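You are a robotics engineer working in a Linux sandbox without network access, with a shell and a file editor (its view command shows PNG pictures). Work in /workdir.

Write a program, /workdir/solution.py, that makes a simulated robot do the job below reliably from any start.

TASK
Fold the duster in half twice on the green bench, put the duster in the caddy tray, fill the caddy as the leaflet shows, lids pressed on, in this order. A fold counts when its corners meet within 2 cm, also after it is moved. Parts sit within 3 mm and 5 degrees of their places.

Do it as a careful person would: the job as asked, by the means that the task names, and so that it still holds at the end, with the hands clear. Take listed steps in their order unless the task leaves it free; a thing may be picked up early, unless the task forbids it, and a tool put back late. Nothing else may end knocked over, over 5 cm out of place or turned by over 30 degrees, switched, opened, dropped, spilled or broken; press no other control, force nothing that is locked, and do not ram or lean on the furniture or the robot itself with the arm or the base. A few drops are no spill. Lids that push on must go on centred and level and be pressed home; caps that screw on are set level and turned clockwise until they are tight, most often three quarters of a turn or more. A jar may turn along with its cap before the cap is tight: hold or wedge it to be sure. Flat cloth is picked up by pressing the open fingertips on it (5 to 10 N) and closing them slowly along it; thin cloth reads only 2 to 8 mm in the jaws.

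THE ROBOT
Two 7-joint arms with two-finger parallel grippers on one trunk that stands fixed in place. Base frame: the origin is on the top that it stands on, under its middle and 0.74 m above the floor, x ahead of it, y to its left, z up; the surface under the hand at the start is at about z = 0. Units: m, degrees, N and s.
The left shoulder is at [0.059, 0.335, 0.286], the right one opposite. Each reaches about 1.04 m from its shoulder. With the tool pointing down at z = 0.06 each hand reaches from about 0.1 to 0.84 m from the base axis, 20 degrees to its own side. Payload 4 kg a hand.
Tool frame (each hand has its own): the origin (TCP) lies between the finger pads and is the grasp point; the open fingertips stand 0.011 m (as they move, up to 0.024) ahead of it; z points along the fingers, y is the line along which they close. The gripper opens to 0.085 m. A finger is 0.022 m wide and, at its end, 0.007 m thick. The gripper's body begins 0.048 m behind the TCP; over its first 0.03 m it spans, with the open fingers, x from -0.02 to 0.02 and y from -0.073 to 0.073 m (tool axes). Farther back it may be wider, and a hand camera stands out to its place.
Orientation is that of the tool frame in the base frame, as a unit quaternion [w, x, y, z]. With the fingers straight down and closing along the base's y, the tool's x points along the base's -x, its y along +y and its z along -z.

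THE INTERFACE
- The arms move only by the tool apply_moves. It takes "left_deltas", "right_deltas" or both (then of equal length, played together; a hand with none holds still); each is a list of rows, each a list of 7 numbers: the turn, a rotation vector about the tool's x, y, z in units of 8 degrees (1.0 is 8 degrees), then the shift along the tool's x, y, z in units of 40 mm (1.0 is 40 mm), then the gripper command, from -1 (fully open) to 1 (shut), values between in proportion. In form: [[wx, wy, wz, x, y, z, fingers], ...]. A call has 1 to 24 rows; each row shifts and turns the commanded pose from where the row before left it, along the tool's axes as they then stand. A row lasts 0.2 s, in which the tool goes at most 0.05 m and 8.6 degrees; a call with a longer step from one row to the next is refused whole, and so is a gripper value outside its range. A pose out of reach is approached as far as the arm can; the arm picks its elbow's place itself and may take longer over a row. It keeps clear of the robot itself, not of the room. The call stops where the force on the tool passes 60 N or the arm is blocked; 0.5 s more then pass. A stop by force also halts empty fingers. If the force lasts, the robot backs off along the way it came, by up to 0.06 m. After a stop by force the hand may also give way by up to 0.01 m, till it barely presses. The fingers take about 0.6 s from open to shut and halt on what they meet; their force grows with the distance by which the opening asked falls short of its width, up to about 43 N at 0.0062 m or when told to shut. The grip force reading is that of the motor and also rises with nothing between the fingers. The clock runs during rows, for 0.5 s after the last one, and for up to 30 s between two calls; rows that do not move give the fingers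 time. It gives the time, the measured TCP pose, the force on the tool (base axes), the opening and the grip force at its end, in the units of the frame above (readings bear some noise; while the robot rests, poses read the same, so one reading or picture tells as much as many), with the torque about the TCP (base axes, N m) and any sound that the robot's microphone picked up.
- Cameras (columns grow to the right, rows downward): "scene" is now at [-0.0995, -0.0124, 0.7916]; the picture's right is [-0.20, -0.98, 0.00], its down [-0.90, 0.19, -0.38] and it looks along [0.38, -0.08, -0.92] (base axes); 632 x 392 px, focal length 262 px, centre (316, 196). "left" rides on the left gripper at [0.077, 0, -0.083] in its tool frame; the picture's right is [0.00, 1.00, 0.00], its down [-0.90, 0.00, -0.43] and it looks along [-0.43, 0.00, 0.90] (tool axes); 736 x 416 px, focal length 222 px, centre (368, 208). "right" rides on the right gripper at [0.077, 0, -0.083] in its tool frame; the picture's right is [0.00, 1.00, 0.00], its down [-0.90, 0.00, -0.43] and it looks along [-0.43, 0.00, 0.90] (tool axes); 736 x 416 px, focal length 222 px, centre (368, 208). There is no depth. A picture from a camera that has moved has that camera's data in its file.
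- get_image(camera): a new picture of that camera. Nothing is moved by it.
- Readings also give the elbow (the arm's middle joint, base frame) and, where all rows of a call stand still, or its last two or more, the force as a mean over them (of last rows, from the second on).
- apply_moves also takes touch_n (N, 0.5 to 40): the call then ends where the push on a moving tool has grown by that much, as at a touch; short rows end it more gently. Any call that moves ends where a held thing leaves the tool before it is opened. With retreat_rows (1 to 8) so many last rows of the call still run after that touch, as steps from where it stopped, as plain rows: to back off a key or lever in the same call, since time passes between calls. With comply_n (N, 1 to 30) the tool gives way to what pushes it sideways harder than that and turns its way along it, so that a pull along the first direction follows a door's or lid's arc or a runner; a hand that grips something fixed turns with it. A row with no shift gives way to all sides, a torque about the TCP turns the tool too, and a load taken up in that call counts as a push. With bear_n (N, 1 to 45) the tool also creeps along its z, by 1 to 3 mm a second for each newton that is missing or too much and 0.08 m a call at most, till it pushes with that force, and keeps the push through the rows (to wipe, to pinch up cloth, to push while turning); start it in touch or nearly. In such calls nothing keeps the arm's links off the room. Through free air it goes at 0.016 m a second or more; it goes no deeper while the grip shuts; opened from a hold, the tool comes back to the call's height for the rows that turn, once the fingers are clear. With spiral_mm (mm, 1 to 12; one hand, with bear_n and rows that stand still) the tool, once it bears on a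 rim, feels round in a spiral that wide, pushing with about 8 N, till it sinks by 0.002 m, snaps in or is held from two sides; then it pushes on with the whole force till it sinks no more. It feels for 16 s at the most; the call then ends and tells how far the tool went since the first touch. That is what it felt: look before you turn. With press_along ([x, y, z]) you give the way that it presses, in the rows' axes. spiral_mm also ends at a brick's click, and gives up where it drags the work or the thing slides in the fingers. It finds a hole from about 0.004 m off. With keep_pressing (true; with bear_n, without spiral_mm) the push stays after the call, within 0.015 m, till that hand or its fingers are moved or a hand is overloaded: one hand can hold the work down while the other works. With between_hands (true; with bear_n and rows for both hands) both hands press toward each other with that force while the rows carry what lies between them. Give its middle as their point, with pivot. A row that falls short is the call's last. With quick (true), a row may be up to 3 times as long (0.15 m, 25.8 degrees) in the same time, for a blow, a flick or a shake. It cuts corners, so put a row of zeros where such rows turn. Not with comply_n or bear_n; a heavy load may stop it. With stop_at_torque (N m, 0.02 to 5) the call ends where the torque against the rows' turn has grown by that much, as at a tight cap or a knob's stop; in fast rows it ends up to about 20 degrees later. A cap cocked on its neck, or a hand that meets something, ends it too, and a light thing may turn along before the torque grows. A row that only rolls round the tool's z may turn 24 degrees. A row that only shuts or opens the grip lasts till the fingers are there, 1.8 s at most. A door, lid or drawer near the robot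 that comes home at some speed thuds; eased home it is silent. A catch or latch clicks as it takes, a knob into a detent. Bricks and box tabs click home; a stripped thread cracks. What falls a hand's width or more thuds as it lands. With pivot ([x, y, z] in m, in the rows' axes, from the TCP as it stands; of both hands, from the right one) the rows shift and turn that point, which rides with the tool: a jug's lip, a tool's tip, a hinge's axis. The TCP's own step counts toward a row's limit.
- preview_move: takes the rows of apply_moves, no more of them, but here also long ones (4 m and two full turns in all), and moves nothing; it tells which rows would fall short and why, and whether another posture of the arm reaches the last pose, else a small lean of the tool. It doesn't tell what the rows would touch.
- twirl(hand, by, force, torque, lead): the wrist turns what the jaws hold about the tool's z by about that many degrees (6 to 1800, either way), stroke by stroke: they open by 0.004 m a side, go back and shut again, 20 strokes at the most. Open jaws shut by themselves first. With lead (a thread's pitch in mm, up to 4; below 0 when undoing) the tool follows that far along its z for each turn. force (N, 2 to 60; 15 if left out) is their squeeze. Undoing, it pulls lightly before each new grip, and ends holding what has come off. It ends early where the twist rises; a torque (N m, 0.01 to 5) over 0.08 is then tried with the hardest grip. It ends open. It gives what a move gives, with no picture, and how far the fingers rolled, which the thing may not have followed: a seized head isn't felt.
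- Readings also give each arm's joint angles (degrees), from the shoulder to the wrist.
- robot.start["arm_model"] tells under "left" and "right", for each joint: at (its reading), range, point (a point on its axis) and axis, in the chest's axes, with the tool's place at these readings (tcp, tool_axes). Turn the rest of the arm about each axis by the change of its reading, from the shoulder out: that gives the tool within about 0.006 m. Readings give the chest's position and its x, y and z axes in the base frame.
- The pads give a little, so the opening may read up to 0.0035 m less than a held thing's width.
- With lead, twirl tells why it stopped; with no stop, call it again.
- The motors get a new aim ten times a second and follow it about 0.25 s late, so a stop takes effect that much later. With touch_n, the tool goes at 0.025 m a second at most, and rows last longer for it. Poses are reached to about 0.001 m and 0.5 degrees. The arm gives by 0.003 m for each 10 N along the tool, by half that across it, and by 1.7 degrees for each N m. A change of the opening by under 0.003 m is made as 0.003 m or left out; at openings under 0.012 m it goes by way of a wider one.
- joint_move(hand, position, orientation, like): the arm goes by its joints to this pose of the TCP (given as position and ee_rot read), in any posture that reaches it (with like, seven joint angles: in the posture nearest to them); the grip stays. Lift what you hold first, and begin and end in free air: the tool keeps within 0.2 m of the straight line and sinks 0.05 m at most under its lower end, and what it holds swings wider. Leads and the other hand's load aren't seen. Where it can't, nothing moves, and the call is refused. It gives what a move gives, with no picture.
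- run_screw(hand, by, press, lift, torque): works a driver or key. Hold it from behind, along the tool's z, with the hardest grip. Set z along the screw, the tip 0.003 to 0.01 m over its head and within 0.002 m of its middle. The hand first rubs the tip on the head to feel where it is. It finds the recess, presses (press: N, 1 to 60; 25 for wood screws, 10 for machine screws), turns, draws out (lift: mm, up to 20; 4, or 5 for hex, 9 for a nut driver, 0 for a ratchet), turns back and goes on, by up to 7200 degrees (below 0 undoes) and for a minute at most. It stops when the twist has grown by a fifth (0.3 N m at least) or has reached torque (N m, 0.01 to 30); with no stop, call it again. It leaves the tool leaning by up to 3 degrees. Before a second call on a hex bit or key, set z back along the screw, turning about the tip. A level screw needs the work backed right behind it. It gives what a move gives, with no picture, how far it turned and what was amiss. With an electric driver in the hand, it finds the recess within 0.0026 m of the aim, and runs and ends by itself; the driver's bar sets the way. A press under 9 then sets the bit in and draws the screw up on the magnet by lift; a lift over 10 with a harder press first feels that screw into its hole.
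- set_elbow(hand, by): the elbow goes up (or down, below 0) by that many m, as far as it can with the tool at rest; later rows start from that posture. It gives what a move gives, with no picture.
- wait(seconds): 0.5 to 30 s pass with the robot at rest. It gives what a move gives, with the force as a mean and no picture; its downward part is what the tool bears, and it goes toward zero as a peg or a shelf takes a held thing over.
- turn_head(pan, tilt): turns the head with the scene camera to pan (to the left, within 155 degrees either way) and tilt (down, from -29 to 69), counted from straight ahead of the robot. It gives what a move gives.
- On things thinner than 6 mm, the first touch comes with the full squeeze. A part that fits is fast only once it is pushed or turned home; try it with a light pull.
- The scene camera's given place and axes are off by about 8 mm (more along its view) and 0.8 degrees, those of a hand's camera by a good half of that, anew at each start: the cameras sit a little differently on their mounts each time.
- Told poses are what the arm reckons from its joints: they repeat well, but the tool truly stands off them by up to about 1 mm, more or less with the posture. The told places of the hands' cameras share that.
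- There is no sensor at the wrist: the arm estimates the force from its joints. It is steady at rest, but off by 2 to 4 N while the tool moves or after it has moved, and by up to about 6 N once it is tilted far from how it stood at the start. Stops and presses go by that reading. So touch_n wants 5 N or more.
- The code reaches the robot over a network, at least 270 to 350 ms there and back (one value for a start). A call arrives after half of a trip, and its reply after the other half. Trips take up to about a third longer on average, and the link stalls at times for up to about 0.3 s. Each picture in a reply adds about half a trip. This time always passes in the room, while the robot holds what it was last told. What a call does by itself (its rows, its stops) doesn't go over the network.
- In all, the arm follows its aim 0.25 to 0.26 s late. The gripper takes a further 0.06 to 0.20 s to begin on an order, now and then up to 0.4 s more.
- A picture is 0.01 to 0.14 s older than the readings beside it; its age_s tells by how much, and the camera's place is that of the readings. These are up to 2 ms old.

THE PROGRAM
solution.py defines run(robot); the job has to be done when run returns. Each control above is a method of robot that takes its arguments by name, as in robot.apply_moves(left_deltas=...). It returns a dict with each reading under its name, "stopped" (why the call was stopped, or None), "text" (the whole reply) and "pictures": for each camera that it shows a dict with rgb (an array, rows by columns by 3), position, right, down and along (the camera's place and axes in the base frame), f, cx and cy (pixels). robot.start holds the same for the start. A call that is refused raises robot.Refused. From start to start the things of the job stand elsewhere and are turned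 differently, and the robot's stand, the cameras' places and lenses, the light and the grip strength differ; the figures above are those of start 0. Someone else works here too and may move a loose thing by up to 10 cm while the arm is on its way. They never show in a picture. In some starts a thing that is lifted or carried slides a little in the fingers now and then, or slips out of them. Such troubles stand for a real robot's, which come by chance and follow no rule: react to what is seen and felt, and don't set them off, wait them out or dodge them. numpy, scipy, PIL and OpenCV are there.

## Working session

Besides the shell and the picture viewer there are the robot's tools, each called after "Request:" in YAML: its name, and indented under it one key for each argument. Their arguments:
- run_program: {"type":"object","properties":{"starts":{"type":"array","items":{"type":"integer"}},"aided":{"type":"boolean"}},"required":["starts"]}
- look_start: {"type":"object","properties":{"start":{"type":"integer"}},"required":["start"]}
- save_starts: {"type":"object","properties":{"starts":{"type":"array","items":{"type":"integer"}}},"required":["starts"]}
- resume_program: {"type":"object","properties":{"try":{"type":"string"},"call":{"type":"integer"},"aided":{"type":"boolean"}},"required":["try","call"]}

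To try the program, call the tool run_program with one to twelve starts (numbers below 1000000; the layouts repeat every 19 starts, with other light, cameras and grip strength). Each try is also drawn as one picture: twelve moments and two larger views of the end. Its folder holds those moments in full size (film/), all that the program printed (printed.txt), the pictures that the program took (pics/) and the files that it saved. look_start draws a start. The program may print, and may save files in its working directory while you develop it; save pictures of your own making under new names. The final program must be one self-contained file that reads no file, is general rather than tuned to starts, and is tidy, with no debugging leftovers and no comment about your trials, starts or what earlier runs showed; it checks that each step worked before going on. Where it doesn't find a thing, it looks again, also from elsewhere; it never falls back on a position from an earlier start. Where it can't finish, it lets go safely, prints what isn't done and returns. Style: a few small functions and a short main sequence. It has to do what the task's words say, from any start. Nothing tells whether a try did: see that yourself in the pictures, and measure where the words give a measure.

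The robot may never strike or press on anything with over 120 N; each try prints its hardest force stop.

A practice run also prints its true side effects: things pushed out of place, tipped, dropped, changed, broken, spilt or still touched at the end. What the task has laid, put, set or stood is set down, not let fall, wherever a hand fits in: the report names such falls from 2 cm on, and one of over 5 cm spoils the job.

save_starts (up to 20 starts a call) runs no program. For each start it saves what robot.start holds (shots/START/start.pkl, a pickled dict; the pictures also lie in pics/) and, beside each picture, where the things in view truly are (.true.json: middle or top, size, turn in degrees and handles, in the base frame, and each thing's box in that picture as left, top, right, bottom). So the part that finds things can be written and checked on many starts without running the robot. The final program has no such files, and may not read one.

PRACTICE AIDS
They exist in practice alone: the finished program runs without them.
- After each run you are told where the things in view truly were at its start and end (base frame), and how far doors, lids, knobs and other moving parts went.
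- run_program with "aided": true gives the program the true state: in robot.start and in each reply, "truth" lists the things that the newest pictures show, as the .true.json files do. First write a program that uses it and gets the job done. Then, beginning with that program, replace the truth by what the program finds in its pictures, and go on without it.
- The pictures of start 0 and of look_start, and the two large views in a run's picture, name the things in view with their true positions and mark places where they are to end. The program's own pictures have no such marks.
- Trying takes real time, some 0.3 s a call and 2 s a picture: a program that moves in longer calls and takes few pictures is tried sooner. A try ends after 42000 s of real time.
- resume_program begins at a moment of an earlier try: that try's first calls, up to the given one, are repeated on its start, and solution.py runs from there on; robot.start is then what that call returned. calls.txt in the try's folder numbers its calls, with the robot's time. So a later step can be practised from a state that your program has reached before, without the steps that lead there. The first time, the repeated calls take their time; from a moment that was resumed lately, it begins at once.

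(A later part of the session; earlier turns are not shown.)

Request:
run_program:
  starts: [0,1,2,3,4,5,6,7,8,9,10,11]
  aided: true

```text
start 0: the program ran to its end; ended at 355 s after 152 calls; force stops 0; side effects: none; picture: runs/024_start0/film.png
truly, at the start (base frame, m): duster middle [0.365, 0.42, 0.017], its own corners [[0.29, 0.347, 0.012], [0.268, 0.432, 0.014], [0.429, 0.43, 0.001], [0.409, 0.327, 0.001]], 25% lying open; green bench top [0.375, -0.085, 0.0], turned 90.0 degrees; caddy tray top [0.415, -0.028, 0.018], turned 90.0 degrees; small oil bottle middle [0.147, -0.386, 0.015], turned -90.0 degrees; small cleaner bottle middle [0.269, -0.431, 0.015], turned 180.0 degrees; small cream bottle middle [0.278, -0.203, 0.053], turned 119.0 degrees; polish tin middle [0.195, 0.052, 0.022], turned -177.0 degrees; polish tin middle [0.272, -0.048, 0.026], turned 83.0 degrees; shine brush middle [0.187, -0.301, 0.023], turned 127.0 degrees; polish knob middle [0.357, -0.447, 0.014], turned -37.0 degrees; polish lid middle [0.466, -0.357, 0.017], turned 21.0 degrees; polish lid middle [0.201, -0.122, 0.016], turned -10.0 degrees; care caddy middle [0.415, -0.107, 0.026], turned -90.0 degrees; caddy board middle [0.365, -0.155, 0.006], turned -90.0 degrees; caddy leaflet middle [0.664, -0.065, 0.133], turned -93.0 degrees
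truly, at the end (base frame, m): duster middle [0.424, 0.008, 0.032], its own corners [[0.515, 0.092, 0.03], [0.519, 0.053, 0.038], [0.475, -0.113, 0.019], [0.5, -0.066, 0.02]], 34% lying open; green bench top [0.375, -0.085, 0.0], turned 90.0 degrees; caddy tray top [0.415, -0.028, 0.018], turned 90.0 degrees; small oil bottle middle [0.147, -0.386, 0.015], turned -90.0 degrees; small cleaner bottle middle [0.269, -0.431, 0.015], turned 180.0 degrees; small cream bottle middle [0.278, -0.203, 0.053], turned 119.0 degrees; polish tin middle [0.195, 0.052, 0.022], turned -177.0 degrees; polish tin middle [0.272, -0.048, 0.026], turned 83.0 degrees; shine brush middle [0.187, -0.301, 0.023], turned 127.0 degrees; polish knob middle [0.357, -0.447, 0.014], turned -37.0 degrees; polish lid middle [0.466, -0.357, 0.017], turned 21.0 degrees; polish lid middle [0.201, -0.122, 0.016], turned -10.0 degrees; care caddy middle [0.415, -0.107, 0.026], turned -90.0 degrees; caddy board middle [0.365, -0.155, 0.006], turned -90.0 degrees; caddy leaflet middle [0.664, -0.065, 0.133], turned -93.0 degrees
truly, parts that move: brown mailer right inner wall turns from 90 (shut) to 0 (open) degrees: 0 at the start, 0 to 0 on the way, 0 at the end; brown mailer right wall top turns from 90 (shut) to 0 (open) degrees: 0 at the start, 0 to 0 on the way, 0 at the end; brown mailer right outer wall turns from 90 (shut) to 0 (open) degrees: -0 at the start, -0 to -0 on the way, -0 at the end; brown mailer right lid wing turns from 90 (shut) to 0 (open) degrees: 0 at the start, 0 to 0 on the way, 0 at the end

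start 1: the program ran to its end; ended at 285 s after 120 calls; force stops 0; side effects: none; picture: runs/024_start1/film.png
truly, at the start (base frame, m): duster middle [0.391, 0.361, 0.022], its own corners [[0.322, 0.299, 0.005], [0.308, 0.387, 0.001], [0.439, 0.337, 0.025], [0.438, 0.268, 0.001]], 20% lying open; green bench top [0.325, -0.135, 0.0], turned 90.0 degrees; caddy tray top [0.365, -0.078, 0.018], turned 90.0 degrees; small oil bottle middle [0.414, -0.489, 0.015], turned 2.0 degrees; small cleaner bottle middle [0.264, -0.383, 0.053], turned -104.0 degrees; small cream bottle middle [0.31, -0.395, 0.053], turned -90.0 degrees; polish tin middle [0.184, 0.043, 0.021], turned -31.0 degrees; polish tin middle [0.175, -0.051, 0.026], turned -46.0 degrees; shine brush middle [0.185, -0.407, 0.028], turned -102.0 degrees; polish knob middle [0.26, -0.432, 0.035], turned 76.0 degrees; polish lid middle [0.192, -0.315, 0.017], turned -172.0 degrees; polish lid middle [0.178, -0.169, 0.017], turned -65.0 degrees; caddy leaflet middle [0.593, -0.259, 0.133], turned -90.0 degrees; care caddy middle [0.365, -0.157, 0.026], turned -90.0 degrees; caddy board middle [0.315, -0.205, 0.006], turned -90.0 degrees
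truly, at the end (base frame, m): duster middle [0.417, 0.207, 0.004], its own corners [[0.488, 0.144, 0.004], [0.492, 0.142, 0.006], [0.467, 0.114, 0.001], [0.482, 0.14, 0.001]], 29% lying open; green bench top [0.325, -0.135, 0.0], turned 90.0 degrees; caddy tray top [0.365, -0.078, 0.018], turned 90.0 degrees; small oil bottle middle [0.414, -0.489, 0.015], turned 2.0 degrees; small cream bottle middle [0.31, -0.395, 0.053], turned -90.0 degrees; polish tin middle [0.184, 0.043, 0.021], turned -31.0 degrees; polish tin middle [0.175, -0.051, 0.026], turned -46.0 degrees; shine brush middle [0.185, -0.407, 0.028], turned -102.0 degrees; polish lid middle [0.192, -0.315, 0.017], turned -172.0 degrees; polish lid middle [0.178, -0.169, 0.017], turned -65.0 degrees; care caddy middle [0.365, -0.157, 0.026], turned -90.0 degrees; caddy board middle [0.315, -0.205, 0.006], turned -90.0 degrees; caddy leaflet middle [0.593, -0.259, 0.133], turned -90.0 degrees
truly, parts that move: brown mailer right inner wall turns from 90 (shut) to 0 (open) degrees: 0 at the start, 0 to 0 on the way, 0 at the end; brown mailer right lid wing turns from 90 (shut) to 0 (open) degrees: 0 at the start, 0 to 0 on the way, 0 at the end; brown mailer right outer wall turns from 90 (shut) to 0 (open) degrees: -0 at the start, -0 to -0 on the way, -0 at the end; brown mailer right wall top turns from 90 (shut) to 0 (open) degrees: 0 at the start, 0 to 0 on the way, 0 at the end

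start 2: the program ran to its end; ended at 296 s after 122 calls; force stops 0; side effects: none; picture: runs/024_start2/film.png
truly, at the start (base frame, m): duster middle [0.385, 0.302, 0.017], its own corners [[0.294, 0.245, 0.001], [0.292, 0.323, 0.018], [0.478, 0.327, 0.001], [0.452, 0.223, 0.001]], 25% lying open; green bench top [0.375, -0.185, 0.0], turned 90.0 degrees; caddy tray top [0.415, -0.128, 0.018], turned 90.0 degrees; small oil bottle middle [0.335, -0.545, 0.015], turned -1.0 degrees; small cleaner bottle middle [0.305, -0.423, 0.053], turned 77.0 degrees; small cream bottle middle [0.383, -0.432, 0.053], turned -52.0 degrees; polish tin middle [0.213, -0.021, 0.026], turned -177.0 degrees; polish tin middle [0.192, -0.111, 0.021], turned 115.0 degrees; shine brush middle [0.234, -0.507, 0.023], turned 149.0 degrees; polish knob middle [0.413, -0.547, 0.014], turned -157.0 degrees; polish lid middle [0.26, -0.311, 0.017], turned -22.0 degrees; polish lid middle [0.225, -0.192, 0.017], turned -95.0 degrees; care caddy middle [0.415, -0.207, 0.026], turned -90.0 degrees; caddy board middle [0.365, -0.255, 0.006], turned -90.0 degrees; caddy leaflet middle [0.648, -0.245, 0.133], turned -89.0 degrees
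truly, at the end (base frame, m): duster middle [0.417, 0.167, 0.005], its own corners [[0.495, 0.112, 0.001], [0.518, 0.129, 0.001], [0.483, 0.089, 0.001], [0.48, 0.103, 0.001]], 29% lying open; green bench top [0.375, -0.185, 0.0], turned 90.0 degrees; caddy tray top [0.415, -0.128, 0.018], turned 90.0 degrees; small cleaner bottle middle [0.305, -0.423, 0.053], turned 77.0 degrees; small cream bottle middle [0.383, -0.432, 0.053], turned -52.0 degrees; polish tin middle [0.213, -0.021, 0.026], turned -177.0 degrees; polish tin middle [0.192, -0.111, 0.021], turned 115.0 degrees; shine brush middle [0.234, -0.507, 0.023], turned 149.0 degrees; polish knob middle [0.413, -0.547, 0.014], turned -157.0 degrees; polish lid middle [0.26, -0.311, 0.017], turned -22.0 degrees; polish lid middle [0.225, -0.192, 0.017], turned -95.0 degrees; care caddy middle [0.415, -0.207, 0.026], turned -90.0 degrees; caddy board middle [0.365, -0.255, 0.006], turned -90.0 degrees; caddy leaflet middle [0.648, -0.245, 0.133], turned -89.0 degrees
truly, parts that move: brown mailer right inner wall turns from 90 (shut) to 0 (open) degrees: 0 at the start, 0 to 0 on the way, 0 at the end; brown mailer right wall top turns from 90 (shut) to 0 (open) degrees: 0 at the start, 0 to 0 on the way, 0 at the end; brown mailer right front ear turns from 90 (shut) to 0 (open) degrees: -0 at the start, -0 to -0 on the way, -0 at the end; brown mailer right lid wing turns from 90 (shut) to 0 (open) degrees: 0 at the start, 0 to 0 on the way, 0 at the end

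start 3: the program ran to its end; ended at 350 s after 150 calls; force stops 0; side effects: none; picture: runs/024_start3/film.png
truly, at the start (base frame, m): duster middle [0.337, 0.361, 0.019], its own corners [[0.265, 0.293, 0.001], [0.25, 0.381, 0.011], [0.421, 0.375, 0.001], [0.403, 0.288, 0.001]], 23% lying open; green bench top [0.325, -0.135, 0.0], turned 90.0 degrees; caddy tray top [0.365, -0.078, 0.018], turned 90.0 degrees; small oil bottle middle [0.47, -0.489, 0.015], turned 2.0 degrees; small cleaner bottle middle [0.212, -0.481, 0.015], turned 0.0 degrees; small cream bottle middle [0.443, -0.368, 0.053], turned 72.0 degrees; polish tin middle [0.2, -0.01, 0.026], turned -90.0 degrees; polish tin middle [0.171, -0.096, 0.026], turned 12.0 degrees; shine brush middle [0.178, -0.351, 0.028], turned -77.0 degrees; polish knob middle [0.381, -0.396, 0.035], turned -117.0 degrees; polish lid middle [0.2, -0.267, 0.017], turned 90.0 degrees; polish lid middle [0.166, -0.17, 0.017], turned 173.0 degrees; care caddy middle [0.365, -0.157, 0.026], turned -90.0 degrees; caddy board middle [0.315, -0.205, 0.006], turned -90.0 degrees; caddy leaflet middle [0.616, -0.127, 0.133], turned -89.0 degrees
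truly, at the end (base frame, m): duster middle [0.355, -0.083, 0.023], its own corners [[0.441, -0.138, 0.019], [0.403, -0.164, 0.021], [0.423, -0.155, 0.02], [0.409, -0.155, 0.02]], 26% lying open; green bench top [0.325, -0.135, 0.0], turned 90.0 degrees; caddy tray top [0.365, -0.078, 0.018], turned 90.0 degrees; small oil bottle middle [0.47, -0.489, 0.015], turned 2.0 degrees; small cleaner bottle middle [0.212, -0.481, 0.015], turned 0.0 degrees; small cream bottle middle [0.443, -0.368, 0.053], turned 72.0 degrees; polish tin middle [0.2, -0.01, 0.026], turned -90.0 degrees; polish tin middle [0.171, -0.096, 0.026], turned 12.0 degrees; shine brush middle [0.178, -0.351, 0.028], turned -77.0 degrees; polish knob middle [0.381, -0.396, 0.035], turned -117.0 degrees; polish lid middle [0.2, -0.267, 0.017], turned 90.0 degrees; polish lid middle [0.166, -0.17, 0.017], turned 173.0 degrees; care caddy middle [0.365, -0.157, 0.026], turned -90.0 degrees; caddy board middle [0.315, -0.205, 0.006], turned -90.0 degrees; caddy leaflet middle [0.616, -0.127, 0.133], turned -89.0 degrees
truly, parts that move: brown mailer right inner wall turns from 90 (shut) to 0 (open) degrees: 0 at the start, 0 to 0 on the way, 0 at the end; brown mailer right wall top turns from 90 (shut) to 0 (open) degrees: 0 at the start, 0 to 0 on the way, 0 at the end; brown mailer right outer wall turns from 90 (shut) to 0 (open) degrees: -0 at the start, -0 to -0 on the way, -0 at the end; brown mailer right lid wing turns from 90 (shut) to 0 (open) degrees: 0 at the start, 0 to 0 on the way, 0 at the end

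start 4: the program ran to its end; ended at 326 s after 130 calls; force stops 0; side effects: none; picture: runs/024_start4/film.png
truly, at the start (base frame, m): duster middle [0.388, 0.344, 0.018], its own corners [[0.303, 0.277, 0.014], [0.295, 0.354, 0.008], [0.446, 0.356, 0.001], [0.433, 0.251, 0.001]], 21% lying open; green bench top [0.375, -0.135, 0.0], turned 90.0 degrees; caddy tray top [0.415, -0.078, 0.018], turned 90.0 degrees; small oil bottle middle [0.364, -0.49, 0.015], turned 2.0 degrees; small cleaner bottle middle [0.482, -0.374, 0.053], turned 83.0 degrees; small cream bottle middle [0.434, -0.481, 0.015], turned -1.0 degrees; polish tin middle [0.222, 0.009, 0.026], turned -70.0 degrees; polish tin middle [0.329, -0.39, 0.026], turned -174.0 degrees; shine brush middle [0.206, -0.412, 0.028], turned 162.0 degrees; polish knob middle [0.495, -0.502, 0.014], turned 0.0 degrees; polish lid middle [0.21, -0.311, 0.017], turned 163.0 degrees; polish lid middle [0.25, -0.181, 0.017], turned 90.0 degrees; caddy leaflet middle [0.661, -0.147, 0.133], turned -88.0 degrees; care caddy middle [0.415, -0.157, 0.026], turned -90.0 degrees; caddy board middle [0.365, -0.205, 0.006], turned -90.0 degrees
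truly, at the end (base frame, m): duster middle [0.4, -0.071, 0.026], its own corners [[0.483, -0.116, 0.019], [0.487, -0.131, 0.02], [0.472, -0.15, 0.021], [0.454, -0.134, 0.019]], 27% lying open; green bench top [0.375, -0.135, 0.0], turned 90.0 degrees; caddy tray top [0.415, -0.078, 0.018], turned 90.0 degrees; small oil bottle middle [0.364, -0.49, 0.015], turned 2.0 degrees; small cleaner bottle middle [0.482, -0.374, 0.053], turned 83.0 degrees; small cream bottle middle [0.434, -0.481, 0.015], turned -1.0 degrees; polish tin middle [0.222, 0.009, 0.026], turned -70.0 degrees; polish tin middle [0.329, -0.39, 0.026], turned -174.0 degrees; shine brush middle [0.206, -0.412, 0.028], turned 162.0 degrees; polish knob middle [0.495, -0.502, 0.014], turned 0.0 degrees; polish lid middle [0.21, -0.311, 0.017], turned 163.0 degrees; polish lid middle [0.25, -0.181, 0.017], turned 90.0 degrees; care caddy middle [0.415, -0.157, 0.026], turned -90.0 degrees; caddy board middle [0.365, -0.205, 0.006], turned -90.0 degrees; caddy leaflet middle [0.661, -0.147, 0.133], turned -88.0 degrees
truly, parts that move: brown mailer right inner wall turns from 90 (shut) to 0 (open) degrees: 0 at the start, 0 to 0 on the way, 0 at the end; brown mailer right wall top turns from 90 (shut) to 0 (open) degrees: 0 at the start, 0 to 0 on the way, 0 at the end

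start 5: the program ran to its end; ended at 319 s after 129 calls; force stops 0; side effects: none; picture: runs/024_start5/film.png
truly, at the start (base frame, m): duster middle [0.403, 0.285, 0.016], its own corners [[0.307, 0.26, 0.001], [0.335, 0.347, 0.01], [0.473, 0.258, 0.001], [0.415, 0.185, 0.001]], 25% lying open; green bench top [0.375, -0.185, 0.0], turned 90.0 degrees; caddy tray top [0.415, -0.128, 0.018], turned 90.0 degrees; small oil bottle middle [0.269, -0.388, 0.053], turned 101.0 degrees; small cleaner bottle middle [0.571, -0.509, 0.015], turned -112.0 degrees; small cream bottle middle [0.47, -0.549, 0.015], turned -179.0 degrees; polish tin middle [0.208, -0.05, 0.026], turned -23.0 degrees; polish tin middle [0.192, -0.128, 0.021], turned -96.0 degrees; shine brush middle [0.194, -0.45, 0.025], turned 162.0 degrees; polish knob middle [0.315, -0.553, 0.014], turned -170.0 degrees; polish lid middle [0.228, -0.31, 0.017], turned 36.0 degrees; polish lid middle [0.25, -0.231, 0.017], turned 90.0 degrees; caddy leaflet middle [0.666, -0.244, 0.133], turned -91.0 degrees; care caddy middle [0.415, -0.207, 0.026], turned -90.0 degrees; caddy board middle [0.365, -0.255, 0.006], turned -90.0 degrees
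truly, at the end (base frame, m): duster middle [0.405, -0.123, 0.022], its own corners [[0.483, -0.185, 0.021], [0.485, -0.178, 0.022], [0.483, -0.19, 0.021], [0.475, -0.189, 0.019]], 26% lying open; green bench top [0.375, -0.185, 0.0], turned 90.0 degrees; caddy tray top [0.415, -0.128, 0.018], turned 90.0 degrees; small oil bottle middle [0.269, -0.388, 0.053], turned 101.0 degrees; small cleaner bottle middle [0.571, -0.509, 0.015], turned -112.0 degrees; small cream bottle middle [0.47, -0.549, 0.015], turned -179.0 degrees; polish tin middle [0.208, -0.05, 0.026], turned -23.0 degrees; polish tin middle [0.192, -0.128, 0.021], turned -96.0 degrees; shine brush middle [0.194, -0.45, 0.025], turned 162.0 degrees; polish knob middle [0.315, -0.553, 0.014], turned -170.0 degrees; polish lid middle [0.228, -0.31, 0.017], turned 36.0 degrees; polish lid middle [0.25, -0.231, 0.017], turned 90.0 degrees; care caddy middle [0.415, -0.207, 0.026], turned -90.0 degrees; caddy board middle [0.365, -0.255, 0.006], turned -90.0 degrees; caddy leaflet middle [0.666, -0.244, 0.133], turned -91.0 degrees
truly, parts that move: brown mailer right inner wall turns from 90 (shut) to 0 (open) degrees: 0 at the start, 0 to 0 on the way, 0 at the end; brown mailer right wall top turns from 90 (shut) to 0 (open) degrees: 0 at the start, 0 to 0 on the way, 0 at the end

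start 6: the program ran to its end; ended at 306 s after 123 calls; force stops 0; side effects: none; picture: runs/024_start6/film.png
truly, at the start (base frame, m): duster middle [0.351, 0.312, 0.018], its own corners [[0.27, 0.253, 0.003], [0.262, 0.338, 0.017], [0.457, 0.339, 0.001], [0.426, 0.237, 0.001]], 25% lying open; green bench top [0.375, -0.185, 0.0], turned 90.0 degrees; caddy tray top [0.415, -0.128, 0.018], turned 90.0 degrees; small cleaner bottle middle [0.213, -0.439, 0.053], turned -131.0 degrees; small cream bottle middle [0.378, -0.417, 0.053], turned -77.0 degrees; polish tin middle [0.216, -0.031, 0.026], turned -171.0 degrees; polish tin middle [0.275, -0.105, 0.026], turned -167.0 degrees; shine brush middle [0.443, -0.52, 0.014], turned 6.0 degrees; polish knob middle [0.312, -0.48, 0.035], turned 154.0 degrees; polish lid middle [0.24, -0.338, 0.017], turned 67.0 degrees; polish lid middle [0.2, -0.24, 0.015], turned 103.0 degrees; caddy board middle [0.365, -0.255, 0.006], turned -90.0 degrees; care caddy middle [0.415, -0.207, 0.026], turned -90.0 degrees; caddy leaflet middle [0.652, -0.183, 0.133], turned -89.0 degrees
truly, at the end (base frame, m): duster middle [0.416, 0.168, 0.005], its own corners [[0.509, 0.12, 0.001], [0.482, 0.099, 0.002], [0.481, 0.091, 0.001], [0.485, 0.101, 0.001]], 28% lying open; green bench top [0.375, -0.185, 0.0], turned 90.0 degrees; caddy tray top [0.415, -0.128, 0.018], turned 90.0 degrees; small oil bottle middle [0.218, -0.531, 0.015], turned 0.0 degrees; small cleaner bottle middle [0.213, -0.439, 0.053], turned -131.0 degrees; small cream bottle middle [0.378, -0.417, 0.053], turned -77.0 degrees; polish tin middle [0.216, -0.031, 0.026], turned -171.0 degrees; polish tin middle [0.275, -0.105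, 0.026], turned -167.0 degrees; shine brush middle [0.443, -0.52, 0.014], turned 6.0 degrees; polish knob middle [0.312, -0.48, 0.035], turned 154.0 degrees; polish lid middle [0.24, -0.338, 0.017], turned 67.0 degrees; polish lid middle [0.2, -0.24, 0.015], turned 103.0 degrees; care caddy middle [0.415, -0.207, 0.026], turned -90.0 degrees; caddy board middle [0.365, -0.255, 0.006], turned -90.0 degrees; caddy leaflet middle [0.652, -0.183, 0.133], turned -89.0 degrees
truly, parts that move: brown mailer right inner wall turns from 90 (shut) to 0 (open) degrees: 0 at the start, 0 to 0 on the way, 0 at the end; brown mailer right wall top turns from 90 (shut) to 0 (open) degrees: 0 at the start, 0 to 0 on the way, 0 at the end; brown mailer right outer wall turns from 90 (shut) to 0 (open) degrees: -0 at the start, -0 to -0 on the way, -0 at the end; brown mailer right front ear turns from 90 (shut) to 0 (open) degrees: -0 at the start, -0 to -0 on the way, -0 at the end; brown mailer right lid wing turns from 90 (shut) to 0 (open) degrees: 0 at the start, 0 to 0 on the way, 0 at the end

start 7: the program ran to its end; ended at 423 s after 201 calls; force stops 0; side effects: none; picture: runs/024_start7/film.png
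truly, at the start (base frame, m): duster middle [0.412, 0.358, 0.016], its own corners [[0.336, 0.304, 0.001], [0.322, 0.392, 0.011], [0.485, 0.348, 0.001], [0.445, 0.264, 0.001]], 25% lying open; green bench top [0.375, -0.085, 0.0], turned 90.0 degrees; caddy tray top [0.415, -0.028, 0.018], turned 90.0 degrees; small oil bottle middle [0.386, -0.407, 0.041], turned -50.0 degrees; small cleaner bottle middle [0.522, -0.345, 0.053], turned -94.0 degrees; small cream bottle middle [0.328, -0.431, 0.015], turned 0.0 degrees; polish tin middle [0.231, 0.093, 0.021], turned -31.0 degrees; polish tin middle [0.213, -0.015, 0.026], turned -40.0 degrees; shine brush middle [0.209, -0.311, 0.028], turned 47.0 degrees; polish knob middle [0.218, -0.386, 0.035], turned -31.0 degrees; polish lid middle [0.25, -0.217, 0.017], turned 90.0 degrees; polish lid middle [0.25, -0.131, 0.017], turned 90.0 degrees; care caddy middle [0.415, -0.107, 0.026], turned -90.0 degrees; caddy board middle [0.365, -0.155, 0.006], turned -90.0 degrees; caddy leaflet middle [0.648, -0.082, 0.133], turned -92.0 degrees
truly, at the end (base frame, m): duster middle [0.405, 0.26, 0.008], its own corners [[0.478, 0.196, 0.001], [0.462, 0.179, 0.004], [0.486, 0.202, 0.001], [0.44, 0.185, 0.001]], 24% lying open; green bench top [0.375, -0.085, 0.0], turned 90.0 degrees; caddy tray top [0.415, -0.028, 0.018], turned 90.0 degrees; small oil bottle middle [0.386, -0.407, 0.041], turned -50.0 degrees; small cleaner bottle middle [0.522, -0.345, 0.053], turned -94.0 degrees; small cream bottle middle [0.328, -0.431, 0.015], turned 0.0 degrees; polish tin middle [0.231, 0.093, 0.021], turned -31.0 degrees; polish tin middle [0.213, -0.015, 0.026], turned -40.0 degrees; shine brush middle [0.209, -0.311, 0.028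], turned 47.0 degrees; polish knob middle [0.218, -0.386, 0.035], turned -31.0 degrees; polish lid middle [0.25, -0.217, 0.017], turned 90.0 degrees; polish lid middle [0.25, -0.131, 0.017], turned 90.0 degrees; care caddy middle [0.415, -0.107, 0.026], turned -90.0 degrees; caddy board middle [0.365, -0.155, 0.006], turned -90.0 degrees; caddy leaflet middle [0.648, -0.082, 0.133], turned -92.0 degrees; balm tin middle [0.275, 0.596, 0.008], turned -85.0 degrees
truly, parts that move: brown mailer right inner wall turns from 90 (shut) to 0 (open) degrees: 0 at the start, 0 to 0 on the way, 0 at the end; brown mailer right wall top turns from 90 (shut) to 0 (open) degrees: 0 at the start, 0 to 0 on the way, 0 at the end; brown mailer right lid wing turns from 90 (shut) to 0 (open) degrees: 0 at the start, 0 to 0 on the way, 0 at the end; brown mailer right back ear turns from 90 (shut) to 0 (open) degrees: 0 at the start, 0 to 0 on the way, 0 at the end

start 8: the program ran to its end; ended at 311 s after 130 calls; force stops 0; side effects: none; picture: runs/024_start8/film.png
truly, at the start (base frame, m): duster middle [0.329, 0.331, 0.017], its own corners [[0.239, 0.271, 0.006], [0.24, 0.351, 0.009], [0.41, 0.35, 0.001], [0.349, 0.234, 0.001]], 25% lying open; green bench top [0.375, -0.185, 0.0], turned 90.0 degrees; caddy tray top [0.415, -0.128, 0.018], turned 90.0 degrees; small oil bottle middle [0.452, -0.418, 0.053], turned -179.0 degrees; small cleaner bottle middle [0.504, -0.44, 0.053], turned -78.0 degrees; small cream bottle middle [0.315, -0.532, 0.015], turned -176.0 degrees; polish tin middle [0.256, -0.041, 0.026], turned -117.0 degrees; polish tin middle [0.25, -0.145, 0.026], turned -90.0 degrees; shine brush middle [0.165, -0.433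, 0.014], turned 77.0 degrees; polish knob middle [0.373, -0.43, 0.035], turned 89.0 degrees; polish lid middle [0.221, -0.317, 0.017], turned -162.0 degrees; polish lid middle [0.214, -0.237, 0.017], turned 175.0 degrees; care caddy middle [0.415, -0.207, 0.026], turned -90.0 degrees; caddy board middle [0.365, -0.255, 0.006], turned -90.0 degrees; caddy leaflet middle [0.675, -0.188, 0.133], turned -90.0 degrees
truly, at the end (base frame, m): duster middle [0.408, -0.113, 0.027], its own corners [[0.478, -0.093, 0.026], [0.487, -0.131, 0.026], [0.465, -0.2, 0.019], [0.455, -0.206, 0.019]], 28% lying open; green bench top [0.375, -0.185, 0.0], turned 90.0 degrees; caddy tray top [0.415, -0.128, 0.018], turned 90.0 degrees; small oil bottle middle [0.452, -0.418, 0.053], turned -179.0 degrees; small cleaner bottle middle [0.504, -0.44, 0.053], turned -78.0 degrees; small cream bottle middle [0.315, -0.532, 0.015], turned -176.0 degrees; polish tin middle [0.256, -0.041, 0.026], turned -117.0 degrees; polish tin middle [0.25, -0.145, 0.026], turned -90.0 degrees; shine brush middle [0.165, -0.433, 0.014], turned 77.0 degrees; polish knob middle [0.373, -0.43, 0.035], turned 89.0 degrees; polish lid middle [0.221, -0.317, 0.017], turned -162.0 degrees; polish lid middle [0.214, -0.237, 0.017], turned 175.0 degrees; care caddy middle [0.415, -0.207, 0.026], turned -90.0 degrees; caddy board middle [0.365, -0.255, 0.006], turned -90.0 degrees; caddy leaflet middle [0.675, -0.188, 0.133], turned -90.0 degrees
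truly, parts that move: brown mailer right inner wall turns from 90 (shut) to 0 (open) degrees: 0 at the start, 0 to 0 on the way, 0 at the end; brown mailer right wall top turns from 90 (shut) to 0 (open) degrees: 0 at the start, 0 to 0 on the way, 0 at the end; brown mailer right lid wing turns from 90 (shut) to 0 (open) degrees: 0 at the start, 0 to 0 on the way, 0 at the end

start 9: the program ran to its end; ended at 382 s after 151 calls; force stops 0; side effects: none; picture: runs/024_start9/film.png
truly, at the start (base frame, m): duster middle [0.386, 0.369, 0.02], its own corners [[0.314, 0.285, 0.023], [0.292, 0.362, 0.003], [0.452, 0.376, 0.001], [0.446, 0.29, 0.001]], 22% lying open; green bench top [0.325, -0.135, 0.0], turned 90.0 degrees; caddy tray top [0.365, -0.078, 0.018], turned 90.0 degrees; small oil bottle middle [0.375, -0.395, 0.053], turned -90.0 degrees; small cleaner bottle middle [0.304, -0.398, 0.053], turned 67.0 degrees; small cream bottle middle [0.253, -0.502, 0.015], turned 0.0 degrees; polish tin middle [0.163, 0.011, 0.026], turned -155.0 degrees; polish tin middle [0.192, -0.105, 0.026], turned 150.0 degrees; shine brush middle [0.139, -0.432, 0.024], turned -153.0 degrees; polish knob middle [0.451, -0.387, 0.035], turned 124.0 degrees; polish lid middle [0.2, -0.267, 0.017], turned 90.0 degrees; polish lid middle [0.2, -0.181, 0.017], turned 90.0 degrees; care caddy middle [0.365, -0.157, 0.026], turned -90.0 degrees; caddy board middle [0.315, -0.205, 0.006], turned -90.0 degrees; caddy leaflet middle [0.613, -0.191, 0.133], turned -88.0 degrees
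truly, at the end (base frame, m): duster middle [0.354, -0.059, 0.026], its own corners [[0.44, -0.084, 0.02], [0.441, -0.075, 0.02], [0.438, -0.133, 0.023], [0.43, -0.107, 0.02]], 26% lying open; green bench top [0.325, -0.135, 0.0], turned 90.0 degrees; caddy tray top [0.365, -0.078, 0.018], turned 90.0 degrees; small oil bottle middle [0.375, -0.395, 0.053], turned -90.0 degrees; small cleaner bottle middle [0.304, -0.398, 0.053], turned 67.0 degrees; small cream bottle middle [0.253, -0.502, 0.015], turned 0.0 degrees; polish tin middle [0.163, 0.011, 0.026], turned -155.0 degrees; polish tin middle [0.192, -0.105, 0.026], turned 150.0 degrees; shine brush middle [0.139, -0.432, 0.024], turned -153.0 degrees; polish knob middle [0.451, -0.387, 0.035], turned 124.0 degrees; polish lid middle [0.2, -0.267, 0.017], turned 90.0 degrees; polish lid middle [0.2, -0.181, 0.017], turned 90.0 degrees; care caddy middle [0.365, -0.157, 0.026], turned -90.0 degrees; caddy board middle [0.315, -0.205, 0.006], turned -90.0 degrees; caddy leaflet middle [0.613, -0.191, 0.133], turned -88.0 degrees
truly, parts that move: brown mailer right inner wall turns from 90 (shut) to 0 (open) degrees: 0 at the start, 0 to 0 on the way, 0 at the end; brown mailer right wall top turns from 90 (shut) to 0 (open) degrees: 0 at the start, 0 to 0 on the way, 0 at the end; brown mailer right outer wall turns from 90 (shut) to 0 (open) degrees: -0 at the start, -0 to -0 on the way, -0 at the end; brown mailer right lid wing turns from 90 (shut) to 0 (open) degrees: 0 at the start, 0 to 0 on the way, 0 at the end; brown mailer right front ear turns from 90 (shut) to 0 (open) degrees: -0 at the start, -0 to -0 on the way, -0 at the end

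start 10: the program ran to its end; ended at 336 s after 147 calls; force stops 0; side effects: none; picture: runs/024_start10/film.png
truly, at the start (base frame, m): duster middle [0.441, 0.405, 0.019], its own corners [[0.345, 0.358, 0.005], [0.352, 0.431, 0.021], [0.513, 0.407, 0.001], [0.47, 0.313, 0.001]], 22% lying open; green bench top [0.375, -0.085, 0.0], turned 90.0 degrees; caddy tray top [0.415, -0.028, 0.018], turned 90.0 degrees; small oil bottle middle [0.475, -0.448, 0.015], turned -1.0 degrees; small cleaner bottle middle [0.471, -0.32, 0.053], turned -169.0 degrees; small cream bottle middle [0.401, -0.351, 0.053], turned 106.0 degrees; polish tin middle [0.228, 0.046, 0.026], turned 33.0 degrees; polish tin middle [0.195, -0.053, 0.022], turned -79.0 degrees; shine brush middle [0.222, -0.296, 0.028], turned 14.0 degrees; polish knob middle [0.265, -0.365, 0.035], turned 45.0 degrees; polish lid middle [0.199, -0.215, 0.015], turned -52.0 degrees; polish lid middle [0.208, -0.129, 0.017], turned -83.0 degrees; caddy leaflet middle [0.66, -0.137, 0.133], turned -85.0 degrees; care caddy middle [0.415, -0.107, 0.026], turned -90.0 degrees; caddy board middle [0.365, -0.155, 0.006], turned -90.0 degrees; leather coin purse middle [0.405, 0.596, 0.008], turned -4.0 degrees
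truly, at the end (base frame, m): duster middle [0.413, -0.006, 0.028], its own corners [[0.468, -0.006, 0.039], [0.495, -0.033, 0.026], [0.488, -0.071, 0.029], [0.482, -0.07, 0.019]], 25% lying open; green bench top [0.375, -0.085, 0.0], turned 90.0 degrees; caddy tray top [0.415, -0.028, 0.018], turned 90.0 degrees; small oil bottle middle [0.475, -0.448, 0.015], turned -1.0 degrees; small cleaner bottle middle [0.471, -0.32, 0.053], turned -169.0 degrees; small cream bottle middle [0.401, -0.351, 0.053], turned 106.0 degrees; polish tin middle [0.228, 0.046, 0.026], turned 33.0 degrees; polish tin middle [0.194, -0.053, 0.022], turned -79.0 degrees; shine brush middle [0.222, -0.296, 0.028], turned 14.0 degrees; polish knob middle [0.265, -0.365, 0.035], turned 45.0 degrees; polish lid middle [0.199, -0.215, 0.015], turned -52.0 degrees; polish lid middle [0.208, -0.129, 0.017], turned -83.0 degrees; care caddy middle [0.415, -0.107, 0.026], turned -90.0 degrees; caddy board middle [0.365, -0.155, 0.006], turned -90.0 degrees; caddy leaflet middle [0.66, -0.137, 0.133], turned -85.0 degrees
truly, parts that move: brown mailer right inner wall turns from 90 (shut) to 0 (open) degrees: 0 at the start, 0 to 0 on the way, 0 at the end; brown mailer right wall top turns from 90 (shut) to 0 (open) degrees: 0 at the start, 0 to 0 on the way, 0 at the end; brown mailer right outer wall turns from 90 (shut) to 0 (open) degrees: -0 at the start, -0 to -0 on the way, -0 at the end; brown mailer right lid wing turns from 90 (shut) to 0 (open) degrees: 0 at the start, 0 to 0 on the way, 0 at the end

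start 11: the program ran to its end; ended at 341 s after 132 calls; force stops 0; side effects: none; picture: runs/024_start11/film.png
truly, at the start (base frame, m): duster middle [0.379, 0.326, 0.018], its own corners [[0.305, 0.291, 0.001], [0.297, 0.373, 0.004], [0.428, 0.318, 0.001], [0.387, 0.228, 0.001]], 25% lying open; green bench top [0.325, -0.135, 0.0], turned 90.0 degrees; caddy tray top [0.365, -0.078, 0.018], turned 90.0 degrees; small oil bottle middle [0.445, -0.493, 0.015], turned -1.0 degrees; small cleaner bottle middle [0.375, -0.374, 0.053], turned 85.0 degrees; small cream bottle middle [0.338, -0.421, 0.053], turned -10.0 degrees; polish tin middle [0.2, -0.01, 0.026], turned -90.0 degrees; polish tin middle [0.2, -0.095, 0.026], turned -90.0 degrees; shine brush middle [0.157, -0.412, 0.028], turned 84.0 degrees; polish knob middle [0.271, -0.419, 0.035], turned 89.0 degrees; polish lid middle [0.188, -0.288, 0.017], turned -101.0 degrees; polish lid middle [0.171, -0.174, 0.017], turned 169.0 degrees; caddy leaflet middle [0.609, -0.125, 0.133], turned -85.0 degrees; care caddy middle [0.365, -0.157, 0.026], turned -90.0 degrees; caddy board middle [0.315, -0.205, 0.006], turned -90.0 degrees
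truly, at the end (base frame, m): duster middle [0.352, -0.078, 0.023], its own corners [[0.434, -0.131, 0.019], [0.435, -0.13, 0.021], [0.422, -0.16, 0.019], [0.399, -0.158, 0.019]], 28% lying open; green bench top [0.325, -0.135, 0.0], turned 90.0 degrees; caddy tray top [0.365, -0.078, 0.018], turned 90.0 degrees; small oil bottle middle [0.445, -0.493, 0.015], turned -1.0 degrees; small cleaner bottle middle [0.375, -0.374, 0.053], turned 85.0 degrees; small cream bottle middle [0.338, -0.421, 0.053], turned -10.0 degrees; polish tin middle [0.2, -0.01, 0.026], turned -90.0 degrees; polish tin middle [0.2, -0.095, 0.026], turned -90.0 degrees; shine brush middle [0.157, -0.412, 0.028], turned 84.0 degrees; polish knob middle [0.271, -0.419, 0.035], turned 89.0 degrees; polish lid middle [0.188, -0.288, 0.017], turned -101.0 degrees; polish lid middle [0.171, -0.174, 0.017], turned 169.0 degrees; care caddy middle [0.365, -0.157, 0.026], turned -90.0 degrees; caddy board middle [0.315, -0.205, 0.006], turned -90.0 degrees; caddy leaflet middle [0.609, -0.125, 0.133], turned -85.0 degrees
truly, parts that move: brown mailer right inner wall turns from 90 (shut) to 0 (open) degrees: 0 at the start, 0 to 0 on the way, 0 at the end; brown mailer right outer wall turns from 90 (shut) to 0 (open) degrees: -0 at the start, -0 to -0 on the way, -0 at the end; brown mailer right wall top turns from 90 (shut) to 0 (open) degrees: 0 at the start, 0 to 0 on the way, 0 at the end; brown mailer right front ear turns from 90 (shut) to 0 (open) degrees: -0 at the start, -0 to -0 on the way, -0 at the end
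```

```bash
cd /workdir; cat > dev/f2.sh <<'E'
#!/bin/bash
# f2.sh run starts... : the log from the first fold on
r=$1; shift
for s in "$@"; do dev/lg.sh $r $s 200 | awk '/^[0-9]+ \{/{print} /L 2 /{on=1} on' | grep -E "^[0-9]+ \{|VIEW|TROUBLE|END|CRASH|pinched [0-9]+ \[\[|hung|laid|call|regrip|no room" | sed -E "s/VIEW ([0-9]+) t [0-9]+ (L [A-Za-z0-9]+).* (w [0-9]+ hem [0-9]+).*open [0-9.]+/V\1 \2 \3/; s/'//g; s/stow_//g; s/ +/ /g; s/0\.00//g" | head -${N:-12}; done
E
chmod +x dev/f2.sh; dev/f2.sh 024 0 1 2 3 4 5 6 7 8 9 10 11
```

```text
0 {force: 16,open: 0.045,inset: 0.022,force: 8}
V96 L 2 w 2 hem 14 GAP [9,15] z[1,1,2,3]
 pinched 107 [[-135,-114,1],[139,-106,1],[108,-123,1],[-143,-101,2]]
 hung 9 26 110 [[-77,33,1],[4,18,1],[5,-132,55],[-15,-103,14]]
 laid 112 [[91,26,1],[173,58,5],[110,-132,1],[132,-104,1]]
V121 L None w 18 hem 33 2-133 2h2 3h4 1h1 1-66
 pinched 133 [[75,8,1],[158,39,2],[95,-154,1],[114,-124,1]]
 hung 29 16 137 [[19,61,3],[21,34,3],[10,-149,70],[-27,-105,33]]
 laid 139 [[150,74,35],[157,25,41],[118,-142,19],[143,-96,20]]
V150 L None w 22 hem 52 2-130 2-17 3-18 0-31
1 {force: 8,open: 0.045,inset: 0.022,force: 8}
V93 L 2 w 1 hem 7 GAP [11,5] z[1,1,1,2]
 pinched 104 [[-132,-113,1],[127,-110,1],[109,-135,1],[-133,-117,2]]
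 hung 35 43 107 [[-4,-107,20],[21,-103,22],[11,-139,55],[-8,-111,23]]
 laid 109 [[127,-113,4],[131,-116,6],[102,-144,1],[121,-117,1]]
V118 L None w 20 hem 22 GAP 38 [[21,30,4],[25,28,6],[0,0,1],[15,26,1]]
2 {force: 16,open: 0.065,inset: 0.03,force: 16}
V95 L 2 w 3 hem 7 GAP [8,3] z[1,1,1,3]
 pinched 106 [[-124,-108,1],[118,-109,1],[109,-119,1],[-124,-109,3]]
 hung 29 26 109 [[-5,-98,12],[22,-78,1],[14,-118,29],[-11,-105,21]]
 laid 111 [[133,-96,1],[157,-79,1],[120,-119,1],[119,-105,1]]
V120 L None w 26 hem 32 GAP 53 [[12,23,1],[35,40,1],[0,0,1],[-3,14,1]]
3 {force: 16,open: 0.045,inset: 0.03,force: 16}
V97 L 2 w 4 hem 19 GAP [21,17] z[1,1,2,1]
 pinched 108 [[-143,-104,1],[113,-119,2],[125,-106,2],[-130,-114,2]]
 hung 29 29 111 [[-23,-91,1],[22,-120,26],[20,-112,22],[-28,-113,26]]
 laid 113 [[139,-96,1],[118,-121,4],[125,-112,5],[107,-116,3]]
V122 L 4 w 3 hem 14 GAP 37 [[11,17,1],[-8,-8,4],[0,0,5],[-20,-3,3]]
 pinched 133 [[134,-93,1],[111,-119,3],[123,-110,4],[101,-113,3]]
 hung 4 32 137 [[-17,-106,22],[6,-121,47],[11,-122,44],[-8,-124,48]]
 laid 139 [[136,-107,19],[97,-132,21],[117,-123,21],[103,-123,21]]
V148 L None w 9 hem 18 GAP 46 [[18,17,19],[-20,-9,21],[0,0,20],[-14,0,20]]
4 {force: 8,open: 0.065,stow: keep}
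V95 L 2 w 3 hem 7 GAP [11,21] z[1,1,7,1]
 pinched 106 [[-136,-89,1],[115,-111,1],[111,-122,6],[-124,-113,1]]
 hung 3 3 109 [[-25,-80,19],[5,-72,22],[9,-94,34],[-23,-96,33]]
 laid 111 [[126,-81,1],[130,-88,2],[119,-112,3],[97,-98,2]]
 regrip [3,34]
 hung 27 34 117 [[1,-97,45],[22,-101,47],[23,-124,64],[-1,-111,67]]
 laid 119 [[128,-86,19],[132,-101,20],[118,-121,21],[99,-104,19]]
V128 L None w 13 hem 15 GAP 36 [[11,34,19],[15,19,20],[0,0,21],[-18,16,19]]
5 {force: 8,open: 0.045,stow: keep}
V94 L 2 w 2 hem 6 GAP [16,8] z[1,1,1,4]
 pinched 105 [[-132,-112,1],[131,-95,1],[128,-107,1],[-130,-118,4]]
 hung 32 43 108 [[0,-103,23],[15,-95,24],[14,-104,30],[-16,-105,27]]
 laid 110 [[129,-109,3],[132,-101,4],[129,-110,4],[119,-114,1]]
 regrip [36,6]
 hung 36 41 116 [[-3,-111,42],[13,-102,43],[9,-117,49],[-17,-114,48]]
 laid 118 [[129,-102,21],[131,-95,22],[129,-108,21],[121,-107,19]]
V127 L 4 w 6 hem 7 GAP 15 [[0,5,21],[2,12,22],[0,0,21],[-8,1,19]]
6 {force: 26,open: 0.055,inset: 0.022,force: 8}
V96 L 2 w 2 hem 6 GAP [8,7] z[1,1,1,2]
 pinched 107 [[-129,-108,1],[126,-100,1],[127,-108,2],[-126,-114,1]]
 hung 28 91 110 [[-21,-73,1],[14,-96,19],[12,-103,24],[-19,-96,5]]
 laid 112 [[147,-89,1],[120,-111,2],[118,-118,1],[123,-108,2]]
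V121 L None w 23 hem 25 GAP 40 [[28,29,1],[1,8,2],[0,0,1],[4,10,1]]
7 {force: 16,open: 0.065,inset: 0.022,force: 8}
V96 L 2 w 4 hem 21 GAP [23,25] z[1,2,1,5]
 pinched 107 [[-126,-108,1],[105,-111,4],[126,-94,1],[-104,-117,4]]
 hung 28 37 110 [[-30,-105,14],[13,-117,36],[13,-95,23],[-33,-116,42]]
 laid 112 [[117,-113,1],[99,-129,4],[120,-108,1],[80,-124,1]]
V121 L 4 w 4 hem 23 GAP 49 [[-8,-6,1],[-24,-23,4],[0,0,1],[-46,-17,1]]
TROUBLE joint move refused: it found no way there; nothing moved
V135 L 4 w 4 hem 24 GAP 49 [[-8,-6,1],[-24,-23,4],[0,0,1],[-46,-17,1]]
TROUBLE joint move refused: it found no way there; nothing moved
V149 L 4 w 4 hem 24 GAP 49 [[-8,-6,1],[-24,-23,4],[0,0,1],[-46,-17,1]]
TROUBLE joint move refused: it found no way there; nothing moved
V163 L 4 w 4 hem 24 GAP 49 [[-8,-6,1],[-24,-23,4],[0,0,1],[-46,-17,1]]
8 {force: 16,open: 0.045,stow: keep}
V95 L 2 w 2 hem 6 GAP [13,13] z[1,1,1,4]
 pinched 106 [[-141,-103,1],[117,-105,1],[106,-128,1],[-131,-116,4]]
 hung 33 24 109 [[-45,-41,1],[8,-44,5],[0,-113,48],[-16,-107,17]]
 laid 111 [[169,-42,1],[147,-55,3],[112,-121,1],[122,-115,1]]
 regrip [27,24]
 hung 27 24 117 [[-46,-10,19],[-25,-40,25],[1,-125,84],[-13,-122,52]]
 laid 119 [[122,-9,27],[131,-48,25],[113,-119,19],[99,-121,19]]
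V128 L None w 13 hem 24 3-147 2-17 0-159
9 {force: 8,open: 0.065,inset: 0.03,force: 16}
V98 L 2 w 3 hem 6 GAP [17,27] z[1,1,4,1]
 pinched 109 [[-130,-91,1],[109,-105,1],[115,-119,4],[-124,-113,1]]
 hung 35 45 112 [[-11,-72,18],[1,-75,23],[11,-113,31],[-15,-98,29]]
 laid 114 [[123,-73,1],[124,-82,3],[116,-122,4],[99,-99,1]]
V123 L 4 w 12 hem 9 GAP 50 [[7,49,1],[8,40,2],[0,0,4],[-16,23,1]]
 pinched 134 [[119,-72,1],[120,-81,2],[111,-122,4],[96,-98,1]]
 hung 32 24 138 [[-16,-68,19],[-14,-70,32],[23,-105,35],[-13,-90,29]]
 laid 140 [[134,-58,20],[135,-49,20],[131,-105,23],[124,-81,20]]
V149 L 4 w 8 hem 11 GAP 58 [[2,49,20],[3,58,20],[0,0,23],[-8,26,20]]
10 {force: 26,open: 0.055,inset: 0.03,force: 16}
V94 L 2 w 2 hem 6 GAP [13,17] z[1,1,10,3]
 call 103 stopped in row 7 (right hand): the held thing left the tool
 pinched 105 [[-126,-105,2],[127,-94,1],[119,-108,10],[-104,-124,1]]
 hung 32 32 108 [[2,-92,22],[13,-84,25],[20,-109,42],[-15,-110,37]]
 laid 110 [[130,-97,2],[129,-93,4],[117,-116,13],[108,-116,1]]
V119 L 4 w 2 hem 14 GAP 31 [[13,19,2],[12,23,4],[0,0,13],[-9,0,1]]
 pinched 130 [[133,-89,2],[131,-84,4],[120,-108,13],[110,-108,1]]
 hung 36 2 134 [[-18,-22,19],[-14,-45,24],[37,-78,39],[-21,-93,28]]
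 laid 136 [[111,-23,40],[139,-50,27],[130,-89,29],[126,-88,19]]
V145 L 4 w 6 hem 13 GAP 69 [[-20,65,39],[7,38,26],[0,0,29],[-6,1,19]]
11 {force: 16,open: 0.065,stow: keep}
V97 L 2 w 8 hem 7 GAP [10,18] z[1,1,1,1]
 pinched 108 [[-127,-92,1],[108,-106,1],[114,-113,2],[-119,-110,1]]
 hung 31 35 111 [[-12,-71,12],[21,-70,15],[6,-94,26],[-12,-102,25]]
 laid 113 [[126,-90,1],[130,-89,3],[117,-113,1],[98,-119,1]]
 regrip [35,35]
 hung 39 35 119 [[-2,-105,40],[19,-98,43],[6,-125,57],[-3,-127,58]]
 laid 121 [[129,-101,19],[129,-100,21],[116,-129,19],[94,-128,19]]
V130 L None w 2 hem 14 GAP 46 [[12,29,19],[13,30,21],[0,0,19],[-23,2,19]]
```

```bash
cd /workdir && cat > dev/t_f1.py <<'E'
import sys; sys.path.insert(0,'/workdir/dev')
from t_pinch import *
def dus(d):
    T=d['truth']; T=T['things'] if isinstance(T,dict) else T
    return np.array([t for t in T if t['name']=='duster'][0]['own_corners'])*1000
for s in sys.argv[2].split(','):
    run=f'runs/{sys.argv[1]}_start{s}'; L=load(run); txt=open(run+'/log.txt').read(); m=re.search(r'VIEW (\d+) t \d+ L 2',txt)
    if not m: continue
    n=int(m[1]); pre=txt[:m.start()]; o=s
    I=[int(re.findall(p,pre)[-1]) for p in (r'pinched (\d+) \[\[',r'hung[ \d.]* (\d+) \[\[',r'laid (\d+) \[\[') if re.search(p,pre)]+[n]
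    for k,i in enumerate(I):
        C=dus(L[i][2]); tips=np.array([L[i][2][h+'_position'] for h in('left','right')])*1000
        if k==0:
            e=(tips[0]-tips[1])[:2]; e/=np.linalg.norm(e); nrm=np.array([e[1],-e[0]]); d=np.abs((C[:,:2]-tips.mean(0)[:2])@nrm); o+=f' pinched d2,3 {d[2]:.0f} {d[3]:.0f}'
        else: o+=' | '+' '.join(str((C[a]-C[b]).round().astype(int).tolist()).replace(', ',',') for a,b in((2,1),(3,0)))+(f' z{C[:,2].mean():.0f}' if k==1 else '')
    print(o)
E
python3 dev/t_f1.py 024 0,1,2,3,4,5,6,7,8,9,10,11; python3 dev/t_f1.py 023 0,1,2,5,14,15;  python3 dev/t_views.py 024 0,3,4,7,9,5 2:5 6 2>&1 | tail -3
```

```text
Traceback (most recent call last):
  File "/workdir/dev/t_f1.py", line 12, in <module>
    C=dus(L[i][2]); tips=np.array([L[i][2][h+'_position'] for h in('left','right')])*1000
                                   ~~~~~~~^^^^^^^^^^^^^^^
KeyError: 'left_position'
Traceback (most recent call last):
  File "/workdir/dev/t_f1.py", line 12, in <module>
    C=dus(L[i][2]); tips=np.array([L[i][2][h+'_position'] for h in('left','right')])*1000
                                   ~~~~~~~^^^^^^^^^^^^^^^
KeyError: 'left_position'
```

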